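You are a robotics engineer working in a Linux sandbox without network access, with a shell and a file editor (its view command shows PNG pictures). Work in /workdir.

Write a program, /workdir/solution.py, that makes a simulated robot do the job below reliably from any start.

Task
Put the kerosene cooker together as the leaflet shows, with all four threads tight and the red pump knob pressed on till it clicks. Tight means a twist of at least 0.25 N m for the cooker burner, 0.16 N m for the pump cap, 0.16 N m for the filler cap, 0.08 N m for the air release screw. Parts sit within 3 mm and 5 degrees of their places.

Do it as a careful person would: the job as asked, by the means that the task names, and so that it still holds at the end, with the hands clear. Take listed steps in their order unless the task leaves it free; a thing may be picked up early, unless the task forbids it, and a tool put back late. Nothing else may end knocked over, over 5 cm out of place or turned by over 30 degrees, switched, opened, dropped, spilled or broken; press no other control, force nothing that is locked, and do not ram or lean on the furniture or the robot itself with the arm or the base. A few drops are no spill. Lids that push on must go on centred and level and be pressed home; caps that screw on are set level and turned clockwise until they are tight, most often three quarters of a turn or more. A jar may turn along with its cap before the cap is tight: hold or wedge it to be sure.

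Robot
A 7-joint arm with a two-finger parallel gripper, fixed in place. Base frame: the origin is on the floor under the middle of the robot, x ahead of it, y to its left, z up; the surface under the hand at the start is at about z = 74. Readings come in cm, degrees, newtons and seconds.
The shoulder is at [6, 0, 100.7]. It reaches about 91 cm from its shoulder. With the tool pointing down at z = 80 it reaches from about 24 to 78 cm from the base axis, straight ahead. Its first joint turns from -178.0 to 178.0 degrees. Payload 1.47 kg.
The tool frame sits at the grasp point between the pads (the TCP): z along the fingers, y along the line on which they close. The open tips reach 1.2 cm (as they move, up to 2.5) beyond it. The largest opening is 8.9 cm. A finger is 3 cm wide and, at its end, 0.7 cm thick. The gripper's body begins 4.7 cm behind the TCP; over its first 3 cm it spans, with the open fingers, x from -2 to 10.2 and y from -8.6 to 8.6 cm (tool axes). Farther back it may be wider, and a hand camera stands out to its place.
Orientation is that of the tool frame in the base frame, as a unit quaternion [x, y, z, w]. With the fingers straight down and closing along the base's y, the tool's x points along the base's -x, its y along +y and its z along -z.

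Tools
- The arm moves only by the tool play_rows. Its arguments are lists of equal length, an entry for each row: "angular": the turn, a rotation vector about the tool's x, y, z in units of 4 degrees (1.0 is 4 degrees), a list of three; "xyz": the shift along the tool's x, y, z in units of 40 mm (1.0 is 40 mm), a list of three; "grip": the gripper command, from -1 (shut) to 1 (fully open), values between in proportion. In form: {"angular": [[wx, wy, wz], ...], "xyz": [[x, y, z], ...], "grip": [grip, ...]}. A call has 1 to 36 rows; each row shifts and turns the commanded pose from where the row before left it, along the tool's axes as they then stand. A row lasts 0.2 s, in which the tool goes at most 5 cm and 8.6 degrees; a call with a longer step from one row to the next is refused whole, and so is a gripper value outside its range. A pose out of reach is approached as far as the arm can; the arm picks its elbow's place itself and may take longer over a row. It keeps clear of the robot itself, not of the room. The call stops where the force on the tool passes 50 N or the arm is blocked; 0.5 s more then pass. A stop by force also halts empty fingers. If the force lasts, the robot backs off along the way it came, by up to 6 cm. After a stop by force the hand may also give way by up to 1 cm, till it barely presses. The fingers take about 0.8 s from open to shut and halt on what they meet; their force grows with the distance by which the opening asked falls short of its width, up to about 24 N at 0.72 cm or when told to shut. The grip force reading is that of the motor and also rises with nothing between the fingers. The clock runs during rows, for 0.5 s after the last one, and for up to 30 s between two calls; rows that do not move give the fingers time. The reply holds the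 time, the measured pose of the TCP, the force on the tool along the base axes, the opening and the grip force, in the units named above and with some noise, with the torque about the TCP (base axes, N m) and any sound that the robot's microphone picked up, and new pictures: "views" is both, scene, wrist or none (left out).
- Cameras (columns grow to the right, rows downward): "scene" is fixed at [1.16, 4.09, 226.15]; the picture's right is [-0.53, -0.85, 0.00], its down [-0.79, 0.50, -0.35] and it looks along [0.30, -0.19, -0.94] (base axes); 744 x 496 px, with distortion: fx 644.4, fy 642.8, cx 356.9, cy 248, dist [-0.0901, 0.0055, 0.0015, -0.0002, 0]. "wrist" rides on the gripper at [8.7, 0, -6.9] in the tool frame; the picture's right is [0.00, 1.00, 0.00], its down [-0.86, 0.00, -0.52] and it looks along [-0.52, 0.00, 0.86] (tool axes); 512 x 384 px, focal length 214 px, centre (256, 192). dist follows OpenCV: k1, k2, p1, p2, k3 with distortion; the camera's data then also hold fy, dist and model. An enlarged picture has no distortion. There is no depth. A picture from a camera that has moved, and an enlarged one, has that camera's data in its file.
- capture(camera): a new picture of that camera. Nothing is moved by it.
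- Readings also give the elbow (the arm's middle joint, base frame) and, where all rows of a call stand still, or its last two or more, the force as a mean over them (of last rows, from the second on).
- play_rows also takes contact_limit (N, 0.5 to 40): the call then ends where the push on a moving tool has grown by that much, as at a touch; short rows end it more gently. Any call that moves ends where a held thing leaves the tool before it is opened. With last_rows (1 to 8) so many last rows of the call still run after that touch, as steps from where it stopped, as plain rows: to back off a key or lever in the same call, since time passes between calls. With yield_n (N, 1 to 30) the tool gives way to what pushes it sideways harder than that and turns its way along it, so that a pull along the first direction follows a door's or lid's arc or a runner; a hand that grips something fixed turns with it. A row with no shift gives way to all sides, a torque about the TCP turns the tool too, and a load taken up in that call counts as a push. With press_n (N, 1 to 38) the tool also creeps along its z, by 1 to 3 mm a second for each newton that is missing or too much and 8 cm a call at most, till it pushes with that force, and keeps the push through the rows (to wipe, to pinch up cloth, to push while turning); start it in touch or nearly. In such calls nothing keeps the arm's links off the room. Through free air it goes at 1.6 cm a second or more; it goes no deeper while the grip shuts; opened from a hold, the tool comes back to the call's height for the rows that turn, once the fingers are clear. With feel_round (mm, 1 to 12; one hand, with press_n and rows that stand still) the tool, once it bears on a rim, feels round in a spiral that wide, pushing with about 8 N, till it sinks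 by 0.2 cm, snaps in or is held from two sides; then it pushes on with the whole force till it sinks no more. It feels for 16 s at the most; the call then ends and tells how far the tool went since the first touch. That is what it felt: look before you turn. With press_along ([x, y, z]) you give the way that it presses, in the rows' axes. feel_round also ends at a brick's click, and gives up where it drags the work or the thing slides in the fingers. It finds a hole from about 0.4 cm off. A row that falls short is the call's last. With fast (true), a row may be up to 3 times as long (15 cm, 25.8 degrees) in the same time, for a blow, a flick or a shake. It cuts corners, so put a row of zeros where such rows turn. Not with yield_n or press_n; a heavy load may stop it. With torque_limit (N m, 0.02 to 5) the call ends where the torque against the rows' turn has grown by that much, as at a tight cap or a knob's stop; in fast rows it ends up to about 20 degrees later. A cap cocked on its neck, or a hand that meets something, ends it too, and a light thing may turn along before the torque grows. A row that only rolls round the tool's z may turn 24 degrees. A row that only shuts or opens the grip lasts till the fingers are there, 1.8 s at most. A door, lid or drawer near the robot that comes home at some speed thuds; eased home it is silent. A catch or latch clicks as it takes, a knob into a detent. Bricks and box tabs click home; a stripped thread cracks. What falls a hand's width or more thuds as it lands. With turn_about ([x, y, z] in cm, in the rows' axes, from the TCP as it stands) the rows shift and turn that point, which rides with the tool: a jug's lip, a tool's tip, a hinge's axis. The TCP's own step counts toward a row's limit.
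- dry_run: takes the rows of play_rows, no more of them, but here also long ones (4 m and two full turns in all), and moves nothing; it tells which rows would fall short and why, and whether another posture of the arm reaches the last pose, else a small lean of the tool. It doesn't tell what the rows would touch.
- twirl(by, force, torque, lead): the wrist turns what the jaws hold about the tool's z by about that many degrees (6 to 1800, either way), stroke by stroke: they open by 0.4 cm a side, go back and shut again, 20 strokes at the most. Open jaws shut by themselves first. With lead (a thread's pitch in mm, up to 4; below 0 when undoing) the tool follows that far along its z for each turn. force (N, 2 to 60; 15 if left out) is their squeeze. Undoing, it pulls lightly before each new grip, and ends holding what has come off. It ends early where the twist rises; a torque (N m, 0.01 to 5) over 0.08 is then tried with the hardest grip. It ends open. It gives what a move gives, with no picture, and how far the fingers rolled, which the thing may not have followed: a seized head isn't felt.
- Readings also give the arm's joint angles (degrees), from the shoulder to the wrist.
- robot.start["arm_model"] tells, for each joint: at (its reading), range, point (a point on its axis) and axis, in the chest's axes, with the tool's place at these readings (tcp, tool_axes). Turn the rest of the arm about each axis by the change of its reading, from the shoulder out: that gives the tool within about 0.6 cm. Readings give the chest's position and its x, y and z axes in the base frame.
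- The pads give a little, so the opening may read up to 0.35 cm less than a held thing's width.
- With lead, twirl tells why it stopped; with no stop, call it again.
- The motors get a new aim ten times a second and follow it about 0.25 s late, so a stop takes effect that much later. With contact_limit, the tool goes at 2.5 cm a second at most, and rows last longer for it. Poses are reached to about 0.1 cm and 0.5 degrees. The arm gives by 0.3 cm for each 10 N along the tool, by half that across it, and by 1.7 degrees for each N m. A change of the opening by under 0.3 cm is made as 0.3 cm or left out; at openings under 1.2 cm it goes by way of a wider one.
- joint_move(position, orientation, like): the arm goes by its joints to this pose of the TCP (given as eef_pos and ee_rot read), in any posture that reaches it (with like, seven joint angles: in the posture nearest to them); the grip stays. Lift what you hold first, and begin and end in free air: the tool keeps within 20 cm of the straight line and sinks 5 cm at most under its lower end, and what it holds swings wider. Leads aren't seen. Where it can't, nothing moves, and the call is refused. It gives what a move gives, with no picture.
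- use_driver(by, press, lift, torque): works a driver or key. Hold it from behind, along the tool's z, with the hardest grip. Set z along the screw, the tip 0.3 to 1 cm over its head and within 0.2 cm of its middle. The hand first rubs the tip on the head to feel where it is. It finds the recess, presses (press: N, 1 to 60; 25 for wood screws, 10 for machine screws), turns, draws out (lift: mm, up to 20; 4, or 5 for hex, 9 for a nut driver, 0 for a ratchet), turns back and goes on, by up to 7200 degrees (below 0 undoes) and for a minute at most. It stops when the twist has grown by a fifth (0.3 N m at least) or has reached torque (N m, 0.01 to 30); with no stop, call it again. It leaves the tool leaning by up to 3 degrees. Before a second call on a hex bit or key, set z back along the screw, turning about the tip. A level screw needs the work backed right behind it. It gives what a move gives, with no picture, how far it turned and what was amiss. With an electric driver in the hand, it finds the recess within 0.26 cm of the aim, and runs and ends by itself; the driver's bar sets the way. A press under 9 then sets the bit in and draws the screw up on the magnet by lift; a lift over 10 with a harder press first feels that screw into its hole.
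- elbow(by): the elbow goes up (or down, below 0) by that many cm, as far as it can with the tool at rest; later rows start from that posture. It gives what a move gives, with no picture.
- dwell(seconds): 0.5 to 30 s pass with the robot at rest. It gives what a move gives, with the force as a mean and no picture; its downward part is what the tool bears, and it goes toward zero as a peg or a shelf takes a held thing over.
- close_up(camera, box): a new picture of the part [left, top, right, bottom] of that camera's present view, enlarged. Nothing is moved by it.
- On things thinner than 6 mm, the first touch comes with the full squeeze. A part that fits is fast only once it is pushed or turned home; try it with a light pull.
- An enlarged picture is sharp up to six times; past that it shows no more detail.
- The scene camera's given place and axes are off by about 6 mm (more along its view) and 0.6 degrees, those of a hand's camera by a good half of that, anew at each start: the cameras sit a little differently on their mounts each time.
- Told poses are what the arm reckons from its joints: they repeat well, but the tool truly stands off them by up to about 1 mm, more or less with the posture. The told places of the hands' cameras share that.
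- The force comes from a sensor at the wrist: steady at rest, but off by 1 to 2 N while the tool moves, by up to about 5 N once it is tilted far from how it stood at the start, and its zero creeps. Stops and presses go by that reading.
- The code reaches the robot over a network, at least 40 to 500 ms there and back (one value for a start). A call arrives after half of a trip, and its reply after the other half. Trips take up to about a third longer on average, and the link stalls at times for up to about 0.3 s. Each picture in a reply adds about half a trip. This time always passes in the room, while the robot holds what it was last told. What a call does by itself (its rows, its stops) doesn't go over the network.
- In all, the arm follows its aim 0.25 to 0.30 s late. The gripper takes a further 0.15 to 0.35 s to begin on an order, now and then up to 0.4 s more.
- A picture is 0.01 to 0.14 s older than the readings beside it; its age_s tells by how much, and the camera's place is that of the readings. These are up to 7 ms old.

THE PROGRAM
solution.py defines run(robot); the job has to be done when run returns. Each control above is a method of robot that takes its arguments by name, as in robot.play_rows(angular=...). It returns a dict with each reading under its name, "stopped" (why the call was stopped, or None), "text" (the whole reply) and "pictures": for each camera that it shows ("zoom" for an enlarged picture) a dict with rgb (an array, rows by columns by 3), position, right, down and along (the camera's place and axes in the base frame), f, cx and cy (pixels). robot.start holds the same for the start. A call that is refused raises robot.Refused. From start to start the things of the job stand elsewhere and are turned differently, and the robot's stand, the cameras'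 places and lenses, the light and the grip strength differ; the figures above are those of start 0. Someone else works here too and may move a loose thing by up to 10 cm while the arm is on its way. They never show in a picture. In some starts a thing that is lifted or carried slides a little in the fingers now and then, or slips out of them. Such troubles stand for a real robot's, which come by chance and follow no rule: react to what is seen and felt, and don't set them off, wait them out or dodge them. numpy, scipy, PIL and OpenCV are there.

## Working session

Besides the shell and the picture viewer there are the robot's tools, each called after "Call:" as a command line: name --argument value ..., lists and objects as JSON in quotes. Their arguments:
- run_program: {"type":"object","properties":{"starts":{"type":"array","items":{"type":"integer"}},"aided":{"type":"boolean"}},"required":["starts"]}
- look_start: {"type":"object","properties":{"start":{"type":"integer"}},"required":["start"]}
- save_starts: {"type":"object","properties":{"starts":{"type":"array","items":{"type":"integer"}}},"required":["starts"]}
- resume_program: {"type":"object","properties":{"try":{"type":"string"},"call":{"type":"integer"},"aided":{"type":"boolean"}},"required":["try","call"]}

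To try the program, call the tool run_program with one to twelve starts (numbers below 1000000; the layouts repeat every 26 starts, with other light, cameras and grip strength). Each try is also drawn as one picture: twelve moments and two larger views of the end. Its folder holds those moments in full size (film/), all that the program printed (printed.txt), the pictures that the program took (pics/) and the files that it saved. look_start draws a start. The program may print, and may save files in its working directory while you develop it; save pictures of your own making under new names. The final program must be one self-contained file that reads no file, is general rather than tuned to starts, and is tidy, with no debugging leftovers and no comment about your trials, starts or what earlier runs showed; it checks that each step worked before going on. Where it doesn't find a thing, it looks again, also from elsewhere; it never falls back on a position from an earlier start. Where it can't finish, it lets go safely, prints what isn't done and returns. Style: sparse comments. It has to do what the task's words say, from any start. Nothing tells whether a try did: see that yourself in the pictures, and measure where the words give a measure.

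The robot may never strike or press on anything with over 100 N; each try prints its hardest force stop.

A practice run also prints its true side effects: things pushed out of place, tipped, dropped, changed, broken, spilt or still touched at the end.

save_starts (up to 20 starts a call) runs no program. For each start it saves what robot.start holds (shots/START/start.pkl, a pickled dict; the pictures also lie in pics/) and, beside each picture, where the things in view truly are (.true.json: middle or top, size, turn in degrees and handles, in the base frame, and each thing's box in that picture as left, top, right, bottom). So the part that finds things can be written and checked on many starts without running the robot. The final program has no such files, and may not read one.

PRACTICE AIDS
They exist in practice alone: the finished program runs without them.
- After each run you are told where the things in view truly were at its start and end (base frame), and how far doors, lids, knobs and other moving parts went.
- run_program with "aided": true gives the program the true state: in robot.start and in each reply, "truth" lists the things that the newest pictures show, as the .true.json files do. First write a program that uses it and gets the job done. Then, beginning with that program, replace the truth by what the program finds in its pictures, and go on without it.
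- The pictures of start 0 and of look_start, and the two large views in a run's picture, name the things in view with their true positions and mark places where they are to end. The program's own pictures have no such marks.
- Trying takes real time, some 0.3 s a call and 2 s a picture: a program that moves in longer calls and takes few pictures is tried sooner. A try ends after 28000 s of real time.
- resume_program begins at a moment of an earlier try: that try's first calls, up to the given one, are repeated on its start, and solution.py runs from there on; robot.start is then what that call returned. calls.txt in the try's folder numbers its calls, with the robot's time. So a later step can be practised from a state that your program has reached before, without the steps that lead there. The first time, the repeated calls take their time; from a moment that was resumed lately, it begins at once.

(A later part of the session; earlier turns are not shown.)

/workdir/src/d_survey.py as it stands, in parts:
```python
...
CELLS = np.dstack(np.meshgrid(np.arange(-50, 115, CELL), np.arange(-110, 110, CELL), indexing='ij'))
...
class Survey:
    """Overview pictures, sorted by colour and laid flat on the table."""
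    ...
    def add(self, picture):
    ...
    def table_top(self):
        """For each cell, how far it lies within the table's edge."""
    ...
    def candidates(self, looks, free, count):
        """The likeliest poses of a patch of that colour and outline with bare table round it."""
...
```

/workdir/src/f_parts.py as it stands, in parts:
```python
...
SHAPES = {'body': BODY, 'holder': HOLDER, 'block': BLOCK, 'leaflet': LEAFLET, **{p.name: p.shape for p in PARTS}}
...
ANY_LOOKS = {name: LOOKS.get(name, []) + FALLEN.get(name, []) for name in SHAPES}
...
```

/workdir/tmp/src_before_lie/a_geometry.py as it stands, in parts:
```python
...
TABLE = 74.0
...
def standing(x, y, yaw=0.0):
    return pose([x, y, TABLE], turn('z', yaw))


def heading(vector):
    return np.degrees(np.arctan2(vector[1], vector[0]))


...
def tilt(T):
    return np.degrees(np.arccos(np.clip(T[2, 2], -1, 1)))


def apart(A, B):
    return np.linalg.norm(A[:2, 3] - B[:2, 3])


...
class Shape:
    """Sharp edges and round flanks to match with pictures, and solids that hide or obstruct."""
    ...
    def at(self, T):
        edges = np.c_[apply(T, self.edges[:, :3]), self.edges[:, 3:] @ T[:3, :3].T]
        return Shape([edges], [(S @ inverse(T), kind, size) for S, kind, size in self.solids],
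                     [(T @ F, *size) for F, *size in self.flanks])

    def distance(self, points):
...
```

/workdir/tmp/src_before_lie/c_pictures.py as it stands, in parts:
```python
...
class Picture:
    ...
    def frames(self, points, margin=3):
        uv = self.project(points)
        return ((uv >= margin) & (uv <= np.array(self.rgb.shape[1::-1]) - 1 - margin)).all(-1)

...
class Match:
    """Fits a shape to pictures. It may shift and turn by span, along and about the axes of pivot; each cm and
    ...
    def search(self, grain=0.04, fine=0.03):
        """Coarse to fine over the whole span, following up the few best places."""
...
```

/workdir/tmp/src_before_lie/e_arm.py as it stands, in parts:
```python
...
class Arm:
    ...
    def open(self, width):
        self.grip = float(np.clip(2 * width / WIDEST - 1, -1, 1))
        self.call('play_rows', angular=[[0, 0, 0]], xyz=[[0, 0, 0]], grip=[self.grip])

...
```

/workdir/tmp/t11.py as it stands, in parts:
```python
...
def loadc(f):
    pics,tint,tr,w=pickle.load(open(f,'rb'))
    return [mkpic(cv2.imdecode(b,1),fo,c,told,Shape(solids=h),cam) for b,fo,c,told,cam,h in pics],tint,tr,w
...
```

```bash
cd /workdir && cat tmp/devlib.py tmp/t15.py tmp/sub.py tmp/dev_drop.py tmp/fake.py build.sh tmp/L tmp/audit.py
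```

```text
# ======== dev only
import pickle, os, time, traceback
LOG=open('log.txt','w'); COUNT=[0]; NCALL=[0]
def fmt(x): return np.round(x,2).tolist() if isinstance(x,np.ndarray) else round(float(x),2) if isinstance(x,(float,np.floating)) else x
def log(*a): print(*[fmt(x) for x in a],file=LOG,flush=True)
class Counted:
    def __init__(s,r): s.r=r; s.start=r.start; s.Refused=r.Refused
    def __getattr__(s,n):
        def f(**k):
            NCALL[0]+=1
            return getattr(s.r,n)(**k)
        return f
_init=Arm.__init__
def init(self,robot): _init(self,Counted(robot))
Arm.__init__=init
_call=Arm.call
SKIP=('clock','eef_pos','ee_rot','wrist_force','moment','opening','finger_force','joint angles','elbow','chest position','chest axes',"joints allow a turn about the tool's z of",'mean force')
def call(self,name,**k):
    r=_call(self,name,**k)
    extra=[l[:46] if l.startswith('stopped in row') and 'as much as was asked' in l else l for l in r['text'].split('\n') if l.split(':')[0] not in SKIP]
    log('    .',NCALL[0],f"{r['clock']}s",name.replace('play_',''),len(k.get('xyz',[])) or '',{a:b for a,b in k.items() if a not in('xyz','angular','grip','position','orientation','like','seconds','press_along')} or '',r['eef_pos'],'F',r.get('mean force',r['wrist_force']),'M',r['moment'],'o',r['opening'],r['finger_force'],['q']+[round(x) for x in r['joint angles']] if len(k.get('xyz',[]))>8 and len(k)==3 or name in('joint_move','elbow') else '',extra or '')
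    return r
Arm.call=call
_locate=locate
def locate(pictures,shape,T,span,pivot=None,others=Shape(),**k):
    m=_locate(pictures,shape,T,span,pivot=pivot,others=others,**k); COUNT[0]+=1
    name=[k for k,v in {**SHAPES,**{a:b[0] for a,b in MARKS.items()},'spigot':SPIGOT,**{k+'@':v[-1].shape for k,v in FALLEN.items()}}.items() if v is shape] or ['?']
    log('  fit',COUNT[0],name[0],'score',m.score,'n',m.count,'x',m.x[m.span>0],'at',m.pose[:3,3],*(['tilt',round(tilt(m.pose))] if tilt(m.pose)>20 else []))
    for j,p in enumerate(pictures[:4]):
        im=p.rgb[:,:,::-1].copy()
        for u in p.project(apply(m.pose,p.outline(shape,m.pose,others)[:,:3])): cv2.circle(im,tuple(np.round(u).astype(int)),1,(255,255,0),-1)
        cv2.imwrite(f'f{COUNT[0]:03d}_{j}_{name[0].replace(" ","")}.jpg',im)
    pickle.dump(([(cv2.imencode('.png',p.rgb)[1],p.f,p.centre,p.told,p.camera,p.hand.solids) for p in pictures],name[0],T,span,pivot,others.solids,m.pose),open(f'f{COUNT[0]:03d}.pkl','wb'))
    return m
def save(job,tag):
    a={k:v for k,v in job.arm.__dict__.items() if k not in('robot','state')}; j={k:v for k,v in job.__dict__.items() if k!='arm'}
    j['grip']=None; j['load']=j['load'] and (j['load'][0].name,j['load'][1]); a['lens']=dict(a['lens'])
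    pickle.dump((a,j,NCALL[0]),open(f's{NCALL[0]:04d}.pkl','wb')); log('## saved',tag,NCALL[0])
def restore(robot,path):
    a,j,NCALL[0]=pickle.load(open(path,'rb')); arm=Arm.__new__(Arm); arm.__dict__.update(a); arm.robot=Counted(robot); arm.state=robot.start
    job=Job(arm); job.__dict__.update(j); job.load=job.load and (PART[job.load[0]],job.load[1]); job.grip=job.load and job.load[0].grip; return job
def logged(cls,name,show=lambda a,r:''):
    f=getattr(cls,name)
    def g(self,*a,**k):
        t=time.process_time(); r=f(self,*a,**k); log('--',name,*[getattr(x,'name',x) for x in a if isinstance(x,(Part,str,list))],show(self,r),f'{time.process_time()-t:.1f}cpu'); return r
    setattr(cls,name,g)
logged(Scene,'plan',lambda s,r:fmt(np.round(s.arm.polar(r))))
logged(Scene,'calibrate',lambda s,r:(fmt(s.arm.mount),fmt(s.where['body'][:2,3]),fmt(heading(s.where['body'][:3,0]))))
_note0=Scene.note
def note0(self,survey,names,*a):
    t=time.process_time(); r=_note0(self,survey,names,*a)
    log('-- note',NCALL[0],'missing',r,{k:fmt(np.round(self.where[k][:2,3],1))+[round(heading(self.where[k][:3,0])),round(tilt(self.where[k]))] for k in names if k not in r},f'{time.process_time()-t:.0f}cpu'); return r
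Scene.note=note0

logged(Job,'viewpoint',lambda s,r:fmt(np.round(s.arm.polar(r),1)))
_note=Scene.note
def note(self,survey,names,*a):
    w=dict(self.where); c=dict(self.carrier); r=_note(self,survey,names,*a)
    pickle.dump(([(cv2.imencode('.jpg',p.rgb,[cv2.IMWRITE_JPEG_QUALITY,98])[1],p.f,p.centre,p.told,p.camera,p.hand.solids) for p,_ in survey.views],survey.table,names,w,c,dict(self.where)),open(f'n{NCALL[0]:04d}_{len(names)}.pkl','wb')); return r
Scene.note=note
_do=Job.do
def do(self,part):
    log('==',part.name)
    try: _do(self,part)
    except Exception: log(traceback.format_exc()); raise
    save(self,'done '+part.name)
Job.do=do
_prep=Job.prepare
def prep(self):
    try: _prep(self)
    except Exception: log(traceback.format_exc()); raise
    save(self,'prepared')
logged(Job,'free_spot',lambda s,r:fmt(np.round(r[:2,3],1)))
logged(Job,'tighten',lambda s,r:{k:round(v) for k,v in s.turned.items() if v})
Job.prepare=prep
_rec=Job.recover
def rec(self,trouble): log('!! TROUBLE' if trouble else '== END',trouble); save(self,'trouble'); _rec(self,trouble)
Job.recover=rec
_run=run
def run(robot):
    try: _run(robot)
    except Exception: log(traceback.format_exc()); print(traceback.format_exc()[-300:])
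    log('cpu',time.process_time())
exec(open('/workdir/tmp/t11.py').read().split("if __name__")[0])
exec(open('/workdir/tmp/fake.py').read())
old=pose([0,0,0.72],turn('x',112))@pose([0,0,-1.3]); lie=LOOKS['air screw'][1]
print(np.abs(lie.offset-old).max(), np.abs(lie.lever.tool(90,58)-Grip(2.96,.1,(0,-.5),(90,),old,(58,)).tool(90,58)).max())
for name,L_ in ANY_LOOKS.items():
    for lie in L_:
        if isinstance(lie,Lie) and name not in LEGS[1:]:
            T=standing(50,0,-90)@lie.rest; P=lie.flip_poses(T); tip=finger_tip(lie.lever.width); b=hand_balls(lie.lever.width); big=b[b[:,3]>1]
            low=lambda G:(round(apply(G,[[-1.45,0,tip],[1.45,0,tip]])[:,2].min()-TABLE,2),round((apply(G,big[:,:3])[:,2]-big[:,3]).min()-TABLE,1))
            print(name,round(tilt(lie.rest)),'edge low',round(apply(T,lie.shape.edges[:,:3])[:,2].min()-TABLE,2),'take',*low(P[0]),'put',*low(P[-1]),'lean',round(hand_angles(P[-1])[1]),'tilt',round(tilt(P[-1]@inverse(P[0])@T)))
for f,name in (('022_start3/c_burner67','burner'),('023_start8/c_burner180','burner'),('022_start3/c_outer90','outer cap'),('022_start3/c_plunger91','plunger'),('023_start8/c_plunger91b','plunger'),('023_start8/c_legs','leg 4'),('022_start3/c_plunger91','leg 4')):
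    P,tint,tr,w=loadc(f'runs/{f}.pkl'); S=Survey(tint)
    for p in P[:2]: S.add(p)
    t=time.time(); others=sum((SHAPES[k].at(T) for k,T in w.items() if k!=name),Shape())
    r=S.find({name:Shape()},others,ANY_LOOKS)
    T=r.get(name); print(f,name,None if T is None else (np.round(apply(T,[0,0,PART[name].height/2]),1),round(tilt(T)),round(heading(T[:3,0]))),tr and tr[0]['centre'],round(time.time()-t))
    if T is not None and len(P)>2 and name!='leg 4':
        half=PART[name].height/2*UP; mid=apply(T,half); spot=standing(*mid[:2])
        print('    ',[(round(tilt(l.rest)),round(m.score,2),round(heading(m.pose[:3,0]))) for l in ANY_LOOKS[name] for m in [locate(P[3:],l.shape,spot@pose(apply(l.rest,half)*[-1,-1,0])@l.rest,[2,2,0,0,0,l.spin],pivot=spot,others=others)]])
def sub(f,a,b):
    s=open(f).read(); assert s.count(a)==1,(f,a,s.count(a)); open(f,'w').write(s.replace(a,b))
def cut(f,a,b,new):
    s=open(f).read(); assert s.count(a)==1,(f,a,s.count(a)); i=s.index(a); j=s.index(b,i+1); open(f,'w').write(s[:i]+new+s[j:])
GEO,B,C,D,A,F,G,H=[f'/workdir/src/{n}.py' for n in 'a_geometry b_things c_pictures d_survey e_arm f_parts g_scene h_job'.split()]
L='/workdir/tmp/devlib.py'

# ======== dev only
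import pickle, os, time, traceback
LOG=open('log.txt','w'); COUNT=[0]; NCALL=[0]
def fmt(x): return np.round(x,2).tolist() if isinstance(x,np.ndarray) else round(float(x),2) if isinstance(x,(float,np.floating)) else x
def log(*a): print(*[fmt(x) for x in a],file=LOG,flush=True)
class Counted:
    def __init__(s,r): s.r=r; s.start=r.start; s.Refused=r.Refused
    def __getattr__(s,n):
        def f(**k):
            NCALL[0]+=1
            return getattr(s.r,n)(**k)
        return f
_init=Arm.__init__
def init(self,robot): _init(self,Counted(robot))
Arm.__init__=init
_call=Arm.call
SKIP=('clock','eef_pos','ee_rot','wrist_force','moment','opening','finger_force','joint angles','elbow','chest position','chest axes',"joints allow a turn about the tool's z of",'mean force')
def call(self,name,**k):
    r=_call(self,name,**k)
    extra=[l[:46] if l.startswith('stopped in row') and 'as much as was asked' in l else l for l in r['text'].split('\n') if l.split(':')[0] not in SKIP]
    log('    .',NCALL[0],f"{r['clock']}s",name.replace('play_',''),len(k.get('xyz',[])) or '',{a:b for a,b in k.items() if a not in('xyz','angular','grip','position','orientation','like','seconds','press_along')} or '',r['eef_pos'],'F',r.get('mean force',r['wrist_force']),'M',r['moment'],'o',r['opening'],r['finger_force'],['q']+[round(x) for x in r['joint angles']] if len(k.get('xyz',[]))>8 and len(k)==3 or name in('joint_move','elbow') else '',extra or '')
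    return r
Arm.call=call
_locate=locate
def locate(pictures,shape,T,span,pivot=None,others=Shape(),**k):
    m=_locate(pictures,shape,T,span,pivot=pivot,others=others,**k); COUNT[0]+=1
    name=[k for k,v in {**SHAPES,**{a:b[0] for a,b in MARKS.items()},'spigot':SPIGOT}.items() if v is shape] or ['?']
    log('  fit',COUNT[0],name[0],'score',m.score,'n',m.count,'x',m.x[m.span>0],'at',m.pose[:3,3])
    for j,p in enumerate(pictures[:4]):
        im=p.rgb[:,:,::-1].copy()
        for u in p.project(apply(m.pose,p.outline(shape,m.pose,others)[:,:3])): cv2.circle(im,tuple(np.round(u).astype(int)),1,(255,255,0),-1)
        cv2.imwrite(f'f{COUNT[0]:03d}_{j}_{name[0].replace(" ","")}.jpg',im)
    pickle.dump(([(cv2.imencode('.png',p.rgb)[1],p.f,p.centre,p.told,p.camera,p.hand.solids) for p in pictures],name[0],T,span,pivot,others.solids,m.pose),open(f'f{COUNT[0]:03d}.pkl','wb'))
    return m
def save(job,tag):
    a={k:v for k,v in job.arm.__dict__.items() if k not in('robot','state')}; j={k:v for k,v in job.__dict__.items() if k!='arm'}
    j['grip']=None; j['load']=j['load'] and (j['load'][0].name,j['load'][1]); a['lens']=dict(a['lens'])
    pickle.dump((a,j,NCALL[0]),open(f's{NCALL[0]:04d}.pkl','wb')); log('## saved',tag,NCALL[0])
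def restore(robot,path):
    a,j,NCALL[0]=pickle.load(open(path,'rb')); arm=Arm.__new__(Arm); arm.__dict__.update(a); arm.robot=Counted(robot); arm.state=robot.start
    job=Job(arm); job.__dict__.update(j); job.load=job.load and (PART[job.load[0]],job.load[1]); job.grip=job.load and job.load[0].grip; return job
def logged(cls,name,show=lambda a,r:''):
    f=getattr(cls,name)
    def g(self,*a,**k):
        t=time.process_time(); r=f(self,*a,**k); log('--',name,*[getattr(x,'name',x) for x in a if isinstance(x,(Part,str,list))],show(self,r),f'{time.process_time()-t:.1f}cpu'); return r
    setattr(cls,name,g)
logged(Scene,'plan',lambda s,r:fmt(np.round(s.arm.polar(r))))
logged(Scene,'calibrate',lambda s,r:(fmt(s.arm.mount),fmt(s.where['body'][:2,3]),fmt(heading(s.where['body'][:3,0]))))
_note0=Scene.note
def note0(self,survey,names):
    t=time.process_time(); r=_note0(self,survey,names)
    log('-- note',NCALL[0],'missing',r,{k:fmt(np.round(self.where[k][:2,3],1))+[round(heading(self.where[k][:3,0])),round(tilt(self.where[k]))] for k in names if k not in r},f'{time.process_time()-t:.0f}cpu'); return r
Scene.note=note0

logged(Job,'viewpoint',lambda s,r:fmt(np.round(s.arm.polar(r),1)))
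_note=Scene.note
def note(self,survey,names):
    w=dict(self.where); c=dict(self.carrier); r=_note(self,survey,names)
    pickle.dump(([(cv2.imencode('.jpg',p.rgb,[cv2.IMWRITE_JPEG_QUALITY,98])[1],p.f,p.centre,p.told,p.camera,p.hand.solids) for p,_ in survey.views],survey.table,names,w,c,dict(self.where)),open(f'n{NCALL[0]:04d}_{len(names)}.pkl','wb')); return r
Scene.note=note
_do=Job.do
def do(self,part):
    log('==',part.name)
    try: _do(self,part)
    except Exception: log(traceback.format_exc()); raise
    save(self,'done '+part.name)
Job.do=do
_prep=Job.prepare
def prep(self):
    try: _prep(self)
    except Exception: log(traceback.format_exc()); raise
    save(self,'prepared')
logged(Job,'free_spot',lambda s,r:fmt(np.round(r[:2,3],1)))
logged(Job,'tighten',lambda s,r:{k:round(v) for k,v in s.turned.items() if v})
Job.prepare=prep
_rec=Job.recover
def rec(self,trouble): log('!! TROUBLE' if trouble else '== END',trouble); save(self,'trouble'); _rec(self,trouble)
Job.recover=rec
_run=run
def run(robot):
    try: _run(robot)
    except Exception: log(traceback.format_exc()); print(traceback.format_exc()[-300:])
    log('cpu',time.process_time())

def drop(job,name,frac=1.0):
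    arm=job.arm; part=PART[name]
    job.pick(part,part.grip,job.plan(part,part.grip,job.where['body']@part.seat,part.symmetry))
    here=job.where[name]; sc=job.scenery(name); best=None
    for b,d in itertools.product(range(-140,141,4),(42,46,50,54,58,62)):
        T=standing(*arm.from_polar(b,d,0,0,0)[:2,3])
        if job.from_edge(T)>10 and apart(T,here)>10:
            v=min(sc.distance(T[:3,3]),14)-apart(T,here)/100
            if best is None or v>best[0]: best=v,T
    T=best[1]; now=arm.present(); goal=arm.polar(T); goal[2:]=now[2:]
    job.travel(arm.from_polar(*(goal+[0,0,2 if name in LEGS+['plunger'] else 0,0,0])))
    side=(turn('z',goal[0]+90)[:,0])
    P=[pose(side*s)@arm.pose for s in (-2,-4,-4,-1.2,1.6,4.4)]
    path=[arm.pose]+P; steps=[inverse(A)@B for A,B in zip(path,path[1:])]
    arm.call('play_rows',xyz=[(s[:3,3]/4).tolist() for s in steps],angular=[[0,0,0]]*6,grip=[-1,-1,1,1,1,1])
    arm.grip=1; job.where[name]=T; job.load=None
    arm.call('dwell',seconds=2); job.peer(T,34)
    r=arm.robot.capture(camera='wrist'); cv2.imwrite(f'drop_{name.replace(" ","")}.png',r['pictures']['wrist']['rgb'][:,:,::-1])
    for t in r['truth']:
        if np.hypot(t['centre'][0]-T[0,3],t['centre'][1]-T[1,3])<25 and name.split()[0] in t['name'] or name.split()[-1] in t['name'].split()[-1:] and 'cap' not in name:
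            log('DROP',name,'aim',T[:2,3],{k:v for k,v in t.items() if k not in('box','handles','size')})
            if np.hypot(t['centre'][0]-T[0,3],t['centre'][1]-T[1,3])<12: job.where[name]=standing(*t['centre'][:2])
    save(job,'dropped '+name)
def run(robot):
    job=Job(Arm(robot)); job.prepare()
    for name in ['burner','knob','filler cap','inner cap','outer cap','pump cap','plunger','leg 1','leg 4']:
        try: drop(job,name)
        except Exception: log(traceback.format_exc()); job.load=None; job.arm.open(8); job.arm.rise(10)
exec(open('/workdir/tmp/off.py').read())
class Fake:
    Refused=KeyError
def fake(path):
    a,j,n=pickle.load(open(path,'rb')); arm=Arm.__new__(Arm); arm.__dict__.update(a); arm.robot=Fake()
    arm.state=pickle.load(open('/workdir/shots/0/start.pkl','rb'))
    job=Job(arm); job.__dict__.update(j); job.load=job.load and (PART[job.load[0]],job.load[1]); return job
def survey_of(f):
    pics,tint,names,w,c,after=pickle.load(open(f,'rb')); S=Survey()
    for b,fo,ce,told,cam,h in pics: S.add(mkpic(cv2.imdecode(b,1),fo,ce,told,Shape(solids=h),cam))
    return S,names,w,c,after
#!/bin/sh
cd /workdir; cat src/[a-z]_*.py $1 > solution.py; python3 -m py_compile solution.py
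#!/bin/sh
grep -v "^    \. .* dwell\|^    \. .* rows [0-9]*  \[\|joint_move" $1/log.txt | cut -c1-${2:-230}
"""forces, contacts, thread totals"""
import re,sys,ast
for f in sys.argv[1:]:
    part=None; out=[]; th={}
    for l in open(f+'/log.txt'):
        if l.startswith('== '): part=l[3:].strip()
        m=re.match(r'    \. (\d+) ([\d.]+)s (\w+) (\d*) ?(\{.*?\})? ?(\[.*?\]) F (\[.*?\]) M (\[.*?\]) o ([-\d.]+)',l)
        if m:
            F=ast.literal_eval(m[7]); M=ast.literal_eval(m[8]); n=sum(x*x for x in F)**.5
            opt=m[5] or ''
            if 'torque_limit' in opt:
                s=re.search(r'stopped in row (\d+)',l); th.setdefault(part,[0,0,0])[0]+=15*int(s[1] if s else m[4])
            if part in th and abs(M[2])>abs(th[part][1]): th[part][1]=M[2]; th[part][2]=ast.literal_eval(m[6])[2]
            if n>9 and 'press_n' not in opt and not(part=='knob'): out.append(f'{part}#{m[1]}:{n:.0f}N')
            if 'out of reach' in l and m[3]!='elbow': out.append(f'{part}#{m[1]}:short')
            if 'feel_round' in l: out.append(f'{part}#{m[1]}:feel')
            h=re.search(r"heard: [^']*",l)
            if h: out.append(f'{part}#{m[1]}:{h[0]}')
        if l.startswith('!!'): out.append('!!'+l[11:].strip()[:28])
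    print(f[5:],th); print('    ',' '.join(out[:24]))
```

```bash
cd /workdir && cat tmp/t11.py tmp/off.py tmp/dev_pic.py; ls runs/022_start3 runs/023_start8 | head -60
```

```text
exec(open('/workdir/tmp/off.py').read())
def loadc(f):
    pics,tint,tr,w=pickle.load(open(f,'rb'))
    return [mkpic(cv2.imdecode(b,1),fo,c,told,Shape(solids=h),cam) for b,fo,c,told,cam,h in pics],tint,tr,w
def lying(tilt,middle,height): return pose([0,0,height],turn('x',tilt))@pose([0,0,-middle])
def bw(p): return BURNER_HEAD+revolved([(p[0],0),(p[0],p[1]),(2.9,p[2]),(p[3],0)],[(p[0],0,p[1])],[(p[0],.1,p[1]-.1),(2.28,4.5,5.6)])
BURNER_HEAD=revolved([(0.6, 5.68), (2.9, 4.3), (2.05, 5.8), (2.26, 5.8)],[(2.3, 4.3, 5.8, 2.0), (2.9, 4.0, 4.3), (0.6, 4.3, 5.68)])
def ow(p): return OUTER_CAP+revolved([(1.9,0),(p[0],0),(p[1],p[2])],[])
def pw(p): return PLUNGER+revolved([(p[0],p[1]),(p[2],0),(.85,p[3])],[],[(p[0],.5,3.1)])
if __name__=='__main__':
  ims=[]
  for f,mk,p0,rest in (('022_start3/c_burner67',bw,[1.2,1.6,4.0,.5],lying(67,4.15,2.7)),('023_start8/c_burner180',bw,[1.2,1.6,4.0,.5],lying(180,4.15,1.65)),
                     ('022_start3/c_outer90',ow,[1.55,1.35,.2],lying(90,1.6,1.9)),('022_start3/c_plunger91',pw,[.87,.3,.7,1.7],lying(91,4.9,.8)),('023_start8/c_plunger91b',pw,[.87,.3,.7,1.7],lying(91,4.9,.8))):
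    P,tint,tr,w=loadc(f'runs/{f}.pkl'); P=P[2:]; t=tr[0]; T0=standing(*t['centre'][:2])
    m=Match(P,mk(p0),T0@rest,[2,2,0,0,0,180 if '180' not in f else 0],T0).search().refine()
    m2=Match(P,mk(p0),m.pose,[.3,.3,.3,3,3,3]).refine(); T=m2.pose; p=list(p0)
    for i in range(len(p)):
        c=[(Match(P,mk(p[:i]+[v]+p[i+1:]),T,[0]*6),v) for v in p[i]+np.arange(-.2,.21,.025)]
        p[i]=round(max((mm.rate(mm.sights(mm.x),mm.x,np.zeros((1,3)),.02)[0],v) for mm,v in c)[1],3)
    print(f,round(m.score,2),round(m2.score,2),'tilt',round(tilt(T),1),'foot z',round(T[2,3]-TABLE,2),p,t['centre'])
    ims+=[draw(q.rgb[:,:,::-1].copy(),q,mk(p),T) for q in (P[0],P[2])]
  cv2.imwrite('tmp/m.png',np.vstack([np.hstack(ims[:4]),np.hstack(ims[4:8])])[::1,::1])
import pickle,time,glob,sys,os
os.chdir('/workdir')
exec(''.join(open(f).read() for f in sorted(glob.glob('src/[a-z]_*.py'))))
sys.path.insert(0,'tmp'); from vis import sheet
TRUE = {'spirit cup':'spirit cup','cooker burner':'burner','inner burner cap':'inner cap','outer burner cap':'outer cap','wind ring':'wind ring','pan support':'pan support','air release screw':'air screw','filler cap':'filler cap','pump plunger':'plunger','pump cap':'pump cap','pump knob':'knob','kerosene cooker body':'body'}
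def true_where(truth):
    w={}; n=0
    for t in truth:
        T=standing(*t['centre'][:2],t['yaw']); name=TRUE.get(t['name'])
        if t['name']=='cooker leg': n+=1; w[f'leg {n}']=raised(T,.6)
        elif t['name']=='leaflet': w['leaflet']=T@pose(R=turn('z',90))@pose([-7.4,0,0])
        elif name=='body': w[name]=T@pose([-6.78,.14,0])
        elif name=='plunger': w[name]=raised(T,.6); w['block']=T
        elif name=='air screw': w[name]=T@LOOKS['air screw'][1].offset
        elif name: w[name]=T
    if n==4:
        L=[w[f'leg {i}'] for i in (1,2,3,4)]; w['holder']=pose(np.r_[np.mean([l[:2,3] for l in L],0),TABLE],L[0][:3,:3])
    return w
def mkpic(rgb,f,centre,told,hand,camera=None):
    p=Picture(dict(rgb=rgb,f=f,cx=centre[0]+.5,cy=centre[1]+.5,position=told[:3,3],right=told[:3,0],down=told[:3,1],along=told[:3,2]),hand=hand)
    if camera is not None: p.camera=camera
    return p
def draw(im,p,shape,T,others=Shape(),c=(255,255,0)):
    for u in p.project(apply(T,p.outline(shape,T,others)[:,:3])): cv2.circle(im,tuple(np.round(u).astype(int)),1,c,-1)
    return im

# ======== dev only
import pickle, os, time, traceback
LOG=open('log.txt','w'); COUNT=[0]; NCALL=[0]
def fmt(x): return np.round(x,2).tolist() if isinstance(x,np.ndarray) else round(float(x),2) if isinstance(x,(float,np.floating)) else x
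def log(*a): print(*[fmt(x) for x in a],file=LOG,flush=True)
class Counted:
    def __init__(s,r): s.r=r; s.start=r.start; s.Refused=r.Refused
    def __getattr__(s,n):
        def f(**k):
            NCALL[0]+=1
            return getattr(s.r,n)(**k)
        return f
_init=Arm.__init__
def init(self,robot): _init(self,Counted(robot))
Arm.__init__=init
_call=Arm.call
SKIP=('clock','eef_pos','ee_rot','wrist_force','moment','opening','finger_force','joint angles','elbow','chest position','chest axes',"joints allow a turn about the tool's z of",'mean force')
def call(self,name,**k):
    r=_call(self,name,**k)
    extra=[l[:46] if l.startswith('stopped in row') and 'as much as was asked' in l else l for l in r['text'].split('\n') if l.split(':')[0] not in SKIP]
    log('    .',NCALL[0],f"{r['clock']}s",name.replace('play_',''),len(k.get('xyz',[])) or '',{a:b for a,b in k.items() if a not in('xyz','angular','grip','position','orientation','like','seconds','press_along')} or '',r['eef_pos'],'F',r.get('mean force',r['wrist_force']),'M',r['moment'],'o',r['opening'],r['finger_force'],['q']+[round(x) for x in r['joint angles']] if len(k.get('xyz',[]))>8 and len(k)==3 or name in('joint_move','elbow') else '',extra or '')
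    return r
Arm.call=call
_locate=locate
def locate(pictures,shape,T,span,pivot=None,others=Shape(),**k):
    m=_locate(pictures,shape,T,span,pivot=pivot,others=others,**k); COUNT[0]+=1
    name=[k for k,v in {**SHAPES,**{a:b[0] for a,b in MARKS.items()},'spigot':SPIGOT}.items() if v is shape] or ['?']
    log('  fit',COUNT[0],name[0],'score',m.score,'n',m.count,'x',m.x[m.span>0],'at',m.pose[:3,3])
    for j,p in enumerate(pictures[:4]):
        im=p.rgb[:,:,::-1].copy()
        for u in p.project(apply(m.pose,p.outline(shape,m.pose,others)[:,:3])): cv2.circle(im,tuple(np.round(u).astype(int)),1,(255,255,0),-1)
        cv2.imwrite(f'f{COUNT[0]:03d}_{j}_{name[0].replace(" ","")}.jpg',im)
    pickle.dump(([(cv2.imencode('.png',p.rgb)[1],p.f,p.centre,p.told,p.camera,p.hand.solids) for p in pictures],name[0],T,span,pivot,others.solids,m.pose),open(f'f{COUNT[0]:03d}.pkl','wb'))
    return m
def save(job,tag):
    a={k:v for k,v in job.arm.__dict__.items() if k not in('robot','state')}; j={k:v for k,v in job.__dict__.items() if k!='arm'}
    j['grip']=None; j['load']=j['load'] and (j['load'][0].name,j['load'][1]); a['lens']=dict(a['lens'])
    pickle.dump((a,j,NCALL[0]),open(f's{NCALL[0]:04d}.pkl','wb')); log('## saved',tag,NCALL[0])
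def restore(robot,path):
    a,j,NCALL[0]=pickle.load(open(path,'rb')); arm=Arm.__new__(Arm); arm.__dict__.update(a); arm.robot=Counted(robot); arm.state=robot.start
    job=Job(arm); job.__dict__.update(j); job.load=job.load and (PART[job.load[0]],job.load[1]); job.grip=job.load and job.load[0].grip; return job
def logged(cls,name,show=lambda a,r:''):
    f=getattr(cls,name)
    def g(self,*a,**k):
        t=time.process_time(); r=f(self,*a,**k); log('--',name,*[getattr(x,'name',x) for x in a if isinstance(x,(Part,str,list))],show(self,r),f'{time.process_time()-t:.1f}cpu'); return r
    setattr(cls,name,g)
logged(Scene,'plan',lambda s,r:fmt(np.round(s.arm.polar(r))))
logged(Scene,'calibrate',lambda s,r:(fmt(s.arm.mount),fmt(s.where['body'][:2,3]),fmt(heading(s.where['body'][:3,0]))))
_note0=Scene.note
def note0(self,survey,names):
    t=time.process_time(); r=_note0(self,survey,names)
    log('-- note',NCALL[0],'missing',r,{k:fmt(np.round(self.where[k][:2,3],1))+[round(heading(self.where[k][:3,0])),round(tilt(self.where[k]))] for k in names if k not in r},f'{time.process_time()-t:.0f}cpu'); return r
Scene.note=note0

logged(Job,'viewpoint',lambda s,r:fmt(np.round(s.arm.polar(r),1)))
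_note=Scene.note
def note(self,survey,names):
    w=dict(self.where); c=dict(self.carrier); r=_note(self,survey,names)
    pickle.dump(([(cv2.imencode('.jpg',p.rgb,[cv2.IMWRITE_JPEG_QUALITY,98])[1],p.f,p.centre,p.told,p.camera,p.hand.solids) for p,_ in survey.views],survey.table,names,w,c,dict(self.where)),open(f'n{NCALL[0]:04d}_{len(names)}.pkl','wb')); return r
Scene.note=note
_do=Job.do
def do(self,part):
    log('==',part.name)
    try: _do(self,part)
    except Exception: log(traceback.format_exc()); raise
    save(self,'done '+part.name)
Job.do=do
_prep=Job.prepare
def prep(self):
    try: _prep(self)
    except Exception: log(traceback.format_exc()); raise
    save(self,'prepared')
logged(Job,'free_spot',lambda s,r:fmt(np.round(r[:2,3],1)))
logged(Job,'tighten',lambda s,r:{k:round(v) for k,v in s.turned.items() if v})
Job.prepare=prep
_rec=Job.recover
def rec(self,trouble): log('!! TROUBLE' if trouble else '== END',trouble); save(self,'trouble'); _rec(self,trouble)
Job.recover=rec
_run=run
def run(robot):
    try: _run(robot)
    except Exception: log(traceback.format_exc()); print(traceback.format_exc()[-300:])
    log('cpu',time.process_time())

def shots(job,tag,x,y,r):
    arm=job.arm; T=standing(x,y); out=[]
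    for aside,h in ((-10,36),(10,36)):
        job.peer(T,h,aside); out.append(job.overview())
    b,d=arm.polar(T)[:2]
    for yaw in (0,-100,100):
        job.travel(arm.drawn_in(np.array([b,d,TABLE+17,yaw,0])))
        p=arm.look([[x,y,TABLE+1.5]],r); out.append(p); cv2.imwrite(f'c_{tag}_{yaw}.jpg',p.rgb[:,:,::-1])
    tr=[t for t in arm.robot.capture(camera='wrist')['truth'] if np.hypot(t['centre'][0]-x,t['centre'][1]-y)<2]
    pickle.dump(([(cv2.imencode('.png',p.rgb)[1],p.f,p.centre,p.told,p.camera,p.hand.solids) for p in out],job.tint,tr,dict(job.where)),open(f'c_{tag}.pkl','wb'))
runs/022_start3:
c_burner67.pkl
c_burner67_-100.jpg
c_burner67_0.jpg
c_burner67_100.jpg
c_outer90.pkl
c_outer90_-100.jpg
c_outer90_0.jpg
c_outer90_100.jpg
c_plunger91.pkl
c_plunger91_-100.jpg
c_plunger91_0.jpg
c_plunger91_100.jpg
calls.txt
film
film.png
log.txt
pics
printed.txt
solution.py

runs/023_start8:
c_burner180.pkl
c_burner180_-100.jpg
c_burner180_0.jpg
c_burner180_100.jpg
c_legs.pkl
c_plunger91b.pkl
c_plunger91b_-100.jpg
c_plunger91b_0.jpg
c_plunger91b_100.jpg
calls.txt
film
film.png
log.txt
pics
printed.txt
solution.py
```

```bash
cd /workdir && cat > tmp/t16.py <<'EOF'
exec(open('/workdir/tmp/t11.py').read().split("if __name__")[0])
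f='022_start3/c_plunger91'
P,tint,tr,w=loadc(f'runs/{f}.pkl'); S=Survey(tint)
for p in P[:2]: S.add(p)
print({k:np.round(T[:3,3],1).tolist() for k,T in w.items()})
ims=[p.rgb[:,:,::-1].copy() for p in P[:2]]
cv2.imwrite('tmp/m.png',cv2.resize(np.hstack(ims),None,fx=.7,fy=.7,interpolation=cv2.INTER_AREA))
for name in ('plunger','leg 4'):
    others=sum((SHAPES[k].at(T) for k,T in w.items() if k!=name),Shape())
    coarse = np.dstack([CELLS[::2, ::2], np.full(CELLS[::2, ::2].shape[:2], TABLE + 0.5)])
    free = cv2.resize(np.float32(others.distance(coarse) > 0.6), CELLS.shape[1::-1]); inland=S.table_top()
    for looks in ANY_LOOKS[name]:
        t=time.time()
        for fit,T in S.candidates(looks,free*(inland>looks.inland),5):
            near = sorted([p for p, _ in S.views if p.frames(T[:3, 3])], key=lambda p: apart(p.camera, T))
            m=Match(near[:3], looks.shape, T @ looks.offset, looks.span, T, others).search(0.14, 0.04)
            print(name,round(tilt(looks.rest)),np.round(T[:2,3],1),round(heading(T[:3,0])),round(fit,2),round(m.score,2),m.count,round(time.time()-t,1))
EOF
python3 tmp/t16.py
```

```text
{'body': [27.7, 42.1, 74.0], 'leaflet': [64.6, 48.4, 74.0], 'leg 1': [26.3, 59.5, 74.6], 'leg 2': [22.5, 63.2, 74.6], 'leg 3': [18.7, 67.0, 74.6], 'leg 4': [56.2, 36.5, 74.0], 'holder': [20.6, 65.1, 74.0], 'plunger': [50.5, 31.4, 74.0], 'block': [52.1, 11.6, 74.0], 'pan support': [62.4, 23.4, 74.0], 'knob': [8.0, 62.1, 74.0], 'spirit cup': [20.7, 77.2, 74.0], 'burner': [43.7, 56.5, 74.0], 'pump cap': [59.8, 4.0, 74.0], 'air screw': [63.6, -2.7, 75.2], 'wind ring': [14.6, 54.0, 74.0], 'outer cap': [36.7, 50.4, 74.0], 'inner cap': [40.8, 51.7, 74.0], 'filler cap': [68.2, 0.6, 74.0]}
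plunger 0 [45.6 54.8] 0 1.43 0.26 63 0.5
plunger 0 [50.8 34. ] 0 1.16 0.13 190 1.2
plunger 0 [41.6 55.6] 0 1.15 0.24 85 1.5
plunger 0 [43.2 59.2] 0 1.14 0.05 64 1.9
plunger 0 [26.4 43.6] 0 1.07 0.1 93 2.4
plunger 91 [46. 56.] 0 1.48 0.39 68 1.2
plunger 91 [51.2 34.4] 0 1.29 0.51 247 3.5
plunger 91 [42.8 60. ] 0 1.23 0.4 32 4.6
plunger 91 [26.  43.6] 0 1.19 0.53 44 6.8
plunger 91 [41.2 57.2] 0 1.04 0.29 68 7.9
leg 4 0 [42.  46.8] 0 2.0 0.11 159 0.6
leg 4 0 [63.6  5.6] 0 2.0 0.1 116 1.0
leg 4 0 [37.2 46.4] 0 1.94 0.18 132 1.6
leg 4 0 [21.6 40.8] 0 1.66 0.18 165 2.2
leg 4 0 [66.4 23.6] 0 1.65 0.11 157 2.8
leg 4 90 [34.8 48.4] -44 1.07 0.23 67 1.6
leg 4 90 [34.8 48.4] 137 1.04 0.3 149 2.4
leg 4 90 [16.4 32.8] 43 1.02 0.29 110 3.3
leg 4 90 [ 6.8 42. ] -129 1.0 0.39 61 3.7
leg 4 90 [16.4 32.8] -138 1.0 0.29 105 4.5
```

View /workdir/tmp/m.png

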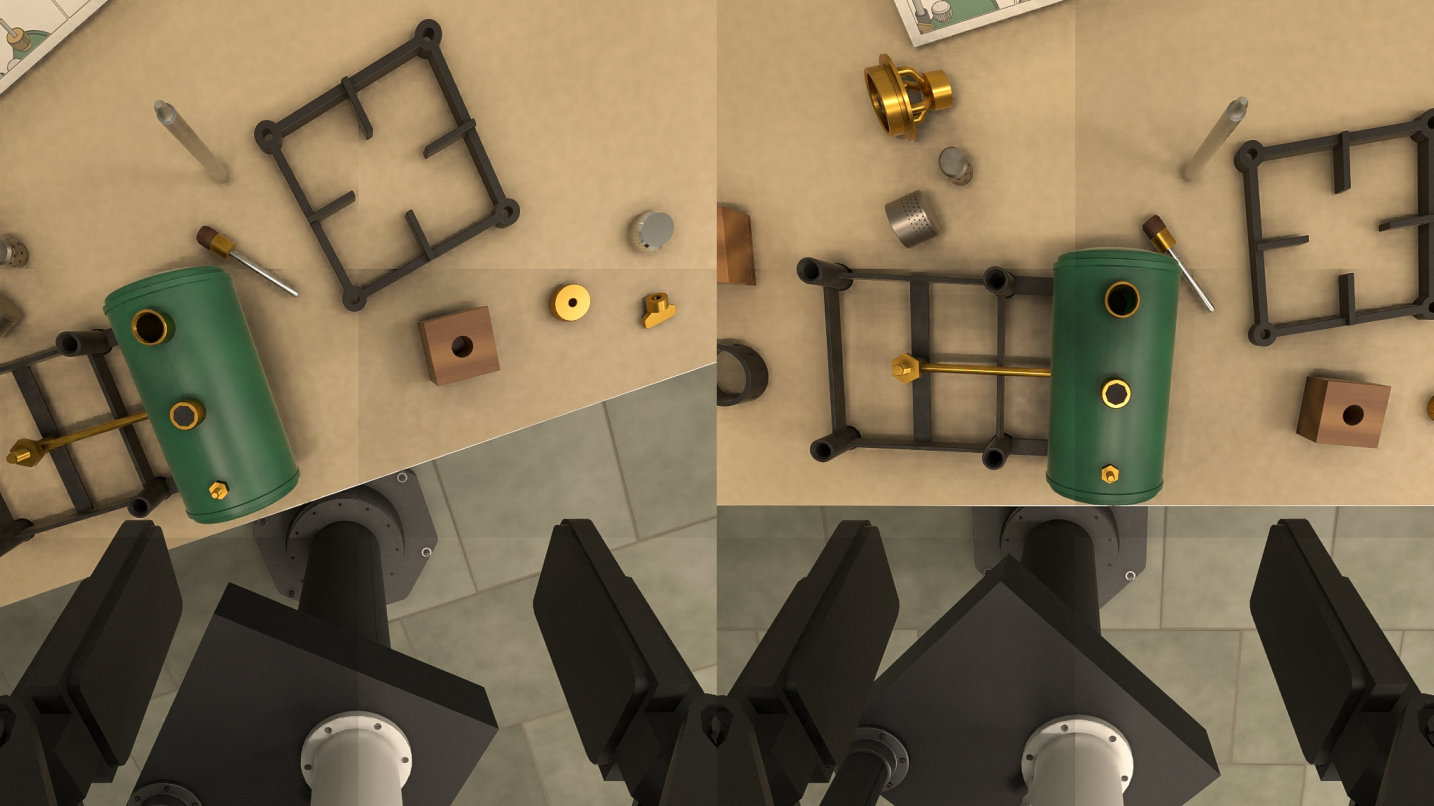

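```bash
cd /workdir && cat > tmp/t16.py <<'EOF'
exec(open('/workdir/tmp/t11.py').read().split("if __name__")[0])
for f,name,xy in (('022_start3/c_plunger91','leg 4',(56.2,36.5)),('023_start8/c_legs','leg 4',(46,13.5)),('023_start8/c_legs','leg 1',(50.4,12)),('023_start8/c_plunger91b','leg 1',(50.4,12))):
    P,tint,tr,w=loadc(f'runs/{f}.pkl'); S=Survey(tint)
    for p in P[:2]: S.add(p)
    others=sum((SHAPES[k].at(T) for k,T in w.items() if k!=name),Shape())
    coarse = np.dstack([CELLS[::2, ::2], np.full(CELLS[::2, ::2].shape[:2], TABLE + 0.5)])
    free = cv2.resize(np.float32(others.distance(coarse) > 0.6), CELLS.shape[1::-1]); inland=S.table_top()
    looks=ANY_LOOKS[name][0]
    for k,(fit,T) in enumerate(S.candidates(looks,free*(inland>looks.inland),200)):
        d=apart(T,standing(*xy))
        if d>12: continue
        near = sorted([p for p, _ in S.views if p.frames(T[:3, 3])], key=lambda p: apart(p.camera, T))
        m=Match(near[:3], looks.shape, T @ looks.offset, looks.span, T, others).search(0.14, 0.04)
        print(f,name,k,np.round(T[:2,3],1),round(d,1),round(fit,2),round(m.score,2),m.count)
EOF
python3 tmp/t16.py; cat tmp/t7.py; ls runs/*/n0*_1?.pkl | wc -l
```

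```text
022_start3/c_plunger91 leg 4 14 [59.2 42.8] 7.0 1.22 0.05 146
022_start3/c_plunger91 leg 4 15 [58.8 29.2] 7.7 1.21 0.15 221
022_start3/c_plunger91 leg 4 16 [56.4 36.4] 0.2 1.17 0.63 232
022_start3/c_plunger91 leg 4 19 [50.4 27.6] 10.6 0.96 0.12 239
022_start3/c_plunger91 leg 4 23 [54.8 34. ] 2.9 0.92 0.2 233
022_start3/c_plunger91 leg 4 29 [54.8 45.6] 9.2 0.79 0.15 149
022_start3/c_plunger91 leg 4 40 [48.4 35.2] 7.9 0.47 0.11 185
022_start3/c_plunger91 leg 4 46 [47.6 29.2] 11.3 0.31 0.04 240
023_start8/c_legs leg 4 3 [46.  13.6] 0.1 1.39 0.52 241
023_start8/c_legs leg 4 4 [42.8  5.6] 8.5 1.33 0.09 217
023_start8/c_legs leg 4 5 [52.8  7.6] 9.0 1.23 0.13 215
023_start8/c_legs leg 4 13 [44. 24.] 10.7 0.99 0.06 239
023_start8/c_legs leg 4 16 [41.6 11.2] 5.0 0.95 0.1 239
023_start8/c_legs leg 4 20 [52.8 11.2] 7.2 0.89 0.15 235
023_start8/c_legs leg 4 21 [38.8 13.2] 7.2 0.88 0.08 242
023_start8/c_legs leg 4 23 [45.6  6. ] 7.5 0.85 0.04 237
023_start8/c_legs leg 4 24 [35.2 18.4] 11.9 0.84 0.1 238
023_start8/c_legs leg 4 26 [50.  6.] 8.5 0.83 0.12 238
023_start8/c_legs leg 4 28 [36.4 14.4] 9.6 0.82 0.14 238
023_start8/c_legs leg 4 29 [50.  22.4] 9.8 0.72 0.09 236
023_start8/c_legs leg 4 35 [50.  19.6] 7.3 0.59 0.07 236
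023_start8/c_legs leg 4 38 [38.8 18.8] 8.9 0.57 0.18 227
023_start8/c_legs leg 4 39 [50.8 17.2] 6.1 0.46 0.09 235
023_start8/c_legs leg 4 40 [46.8  2.8] 10.7 0.41 0.09 229
023_start8/c_legs leg 4 42 [47.2 10.8] 3.0 0.32 0.14 244
023_start8/c_legs leg 1 2 [50.4 12. ] 0.0 1.41 0.53 238
023_start8/c_legs leg 1 4 [42.8  5.6] 9.9 1.33 0.09 217
023_start8/c_legs leg 1 5 [52.8  7.6] 5.0 1.23 0.13 215
023_start8/c_legs leg 1 16 [41.6 11.2] 8.8 0.95 0.1 239
023_start8/c_legs leg 1 20 [38.8 13.2] 11.7 0.88 0.08 242
023_start8/c_legs leg 1 22 [45.6  6. ] 7.7 0.85 0.04 237
023_start8/c_legs leg 1 25 [50.  6.] 6.0 0.83 0.12 238
023_start8/c_legs leg 1 28 [50.  22.4] 10.4 0.72 0.09 236
023_start8/c_legs leg 1 34 [50.  19.6] 7.6 0.59 0.07 236
023_start8/c_legs leg 1 38 [50.8 17.2] 5.2 0.46 0.09 235
023_start8/c_legs leg 1 39 [46.8  2.8] 9.9 0.41 0.09 229
023_start8/c_legs leg 1 41 [47.2 10.8] 3.4 0.32 0.12 223
023_start8/c_plunger91b leg 1 1 [54.4  4.8] 8.2 1.65 0.11 159
023_start8/c_plunger91b leg 1 4 [50.4 12. ] 0.0 1.28 0.49 236
023_start8/c_plunger91b leg 1 15 [43.6  3.2] 11.1 0.95 0.08 234
023_start8/c_plunger91b leg 1 17 [41.6 13.2] 8.9 0.93 0.11 236
023_start8/c_plunger91b leg 1 19 [52.8 14. ] 3.1 0.9 0.16 236
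023_start8/c_plunger91b leg 1 26 [54.8 10.8] 4.6 0.81 0.15 239
023_start8/c_plunger91b leg 1 29 [44.  10.4] 6.6 0.74 0.19 237
023_start8/c_plunger91b leg 1 31 [48.   4.8] 7.6 0.71 0.03 236
023_start8/c_plunger91b leg 1 36 [47.6 13.6] 3.2 0.62 0.14 192
023_start8/c_plunger91b leg 1 46 [52.4 20. ] 8.2 0.43 0.13 238
023_start8/c_plunger91b leg 1 47 [46.4  8. ] 5.7 0.37 0.1 199
023_start8/c_plunger91b leg 1 49 [52.8  8. ] 4.7 0.35 0.12 220
023_start8/c_plunger91b leg 1 52 [49.6 22.4] 10.4 0.3 0.11 241
023_start8/c_plunger91b leg 1 53 [56.8 14.8] 7.0 0.25 0.14 239
exec(open('/workdir/tmp/fake.py').read())
for f in sys.argv[1:]:
    S,names,w,c,after=survey_of(f); job=Scene(None); job.where=dict(w); job.carrier=dict(c); t=time.time()
    miss=job.note(S,names)
    print(f[5:],'missing',miss,{k:np.round(job.where[k][:2,3],1).tolist()+[round(heading(job.where[k][:3,0]))] for k in names if k not in miss and (k not in after or apart(after[k],job.where[k])>.15)},round(time.time()-t),flush=True)
17
```

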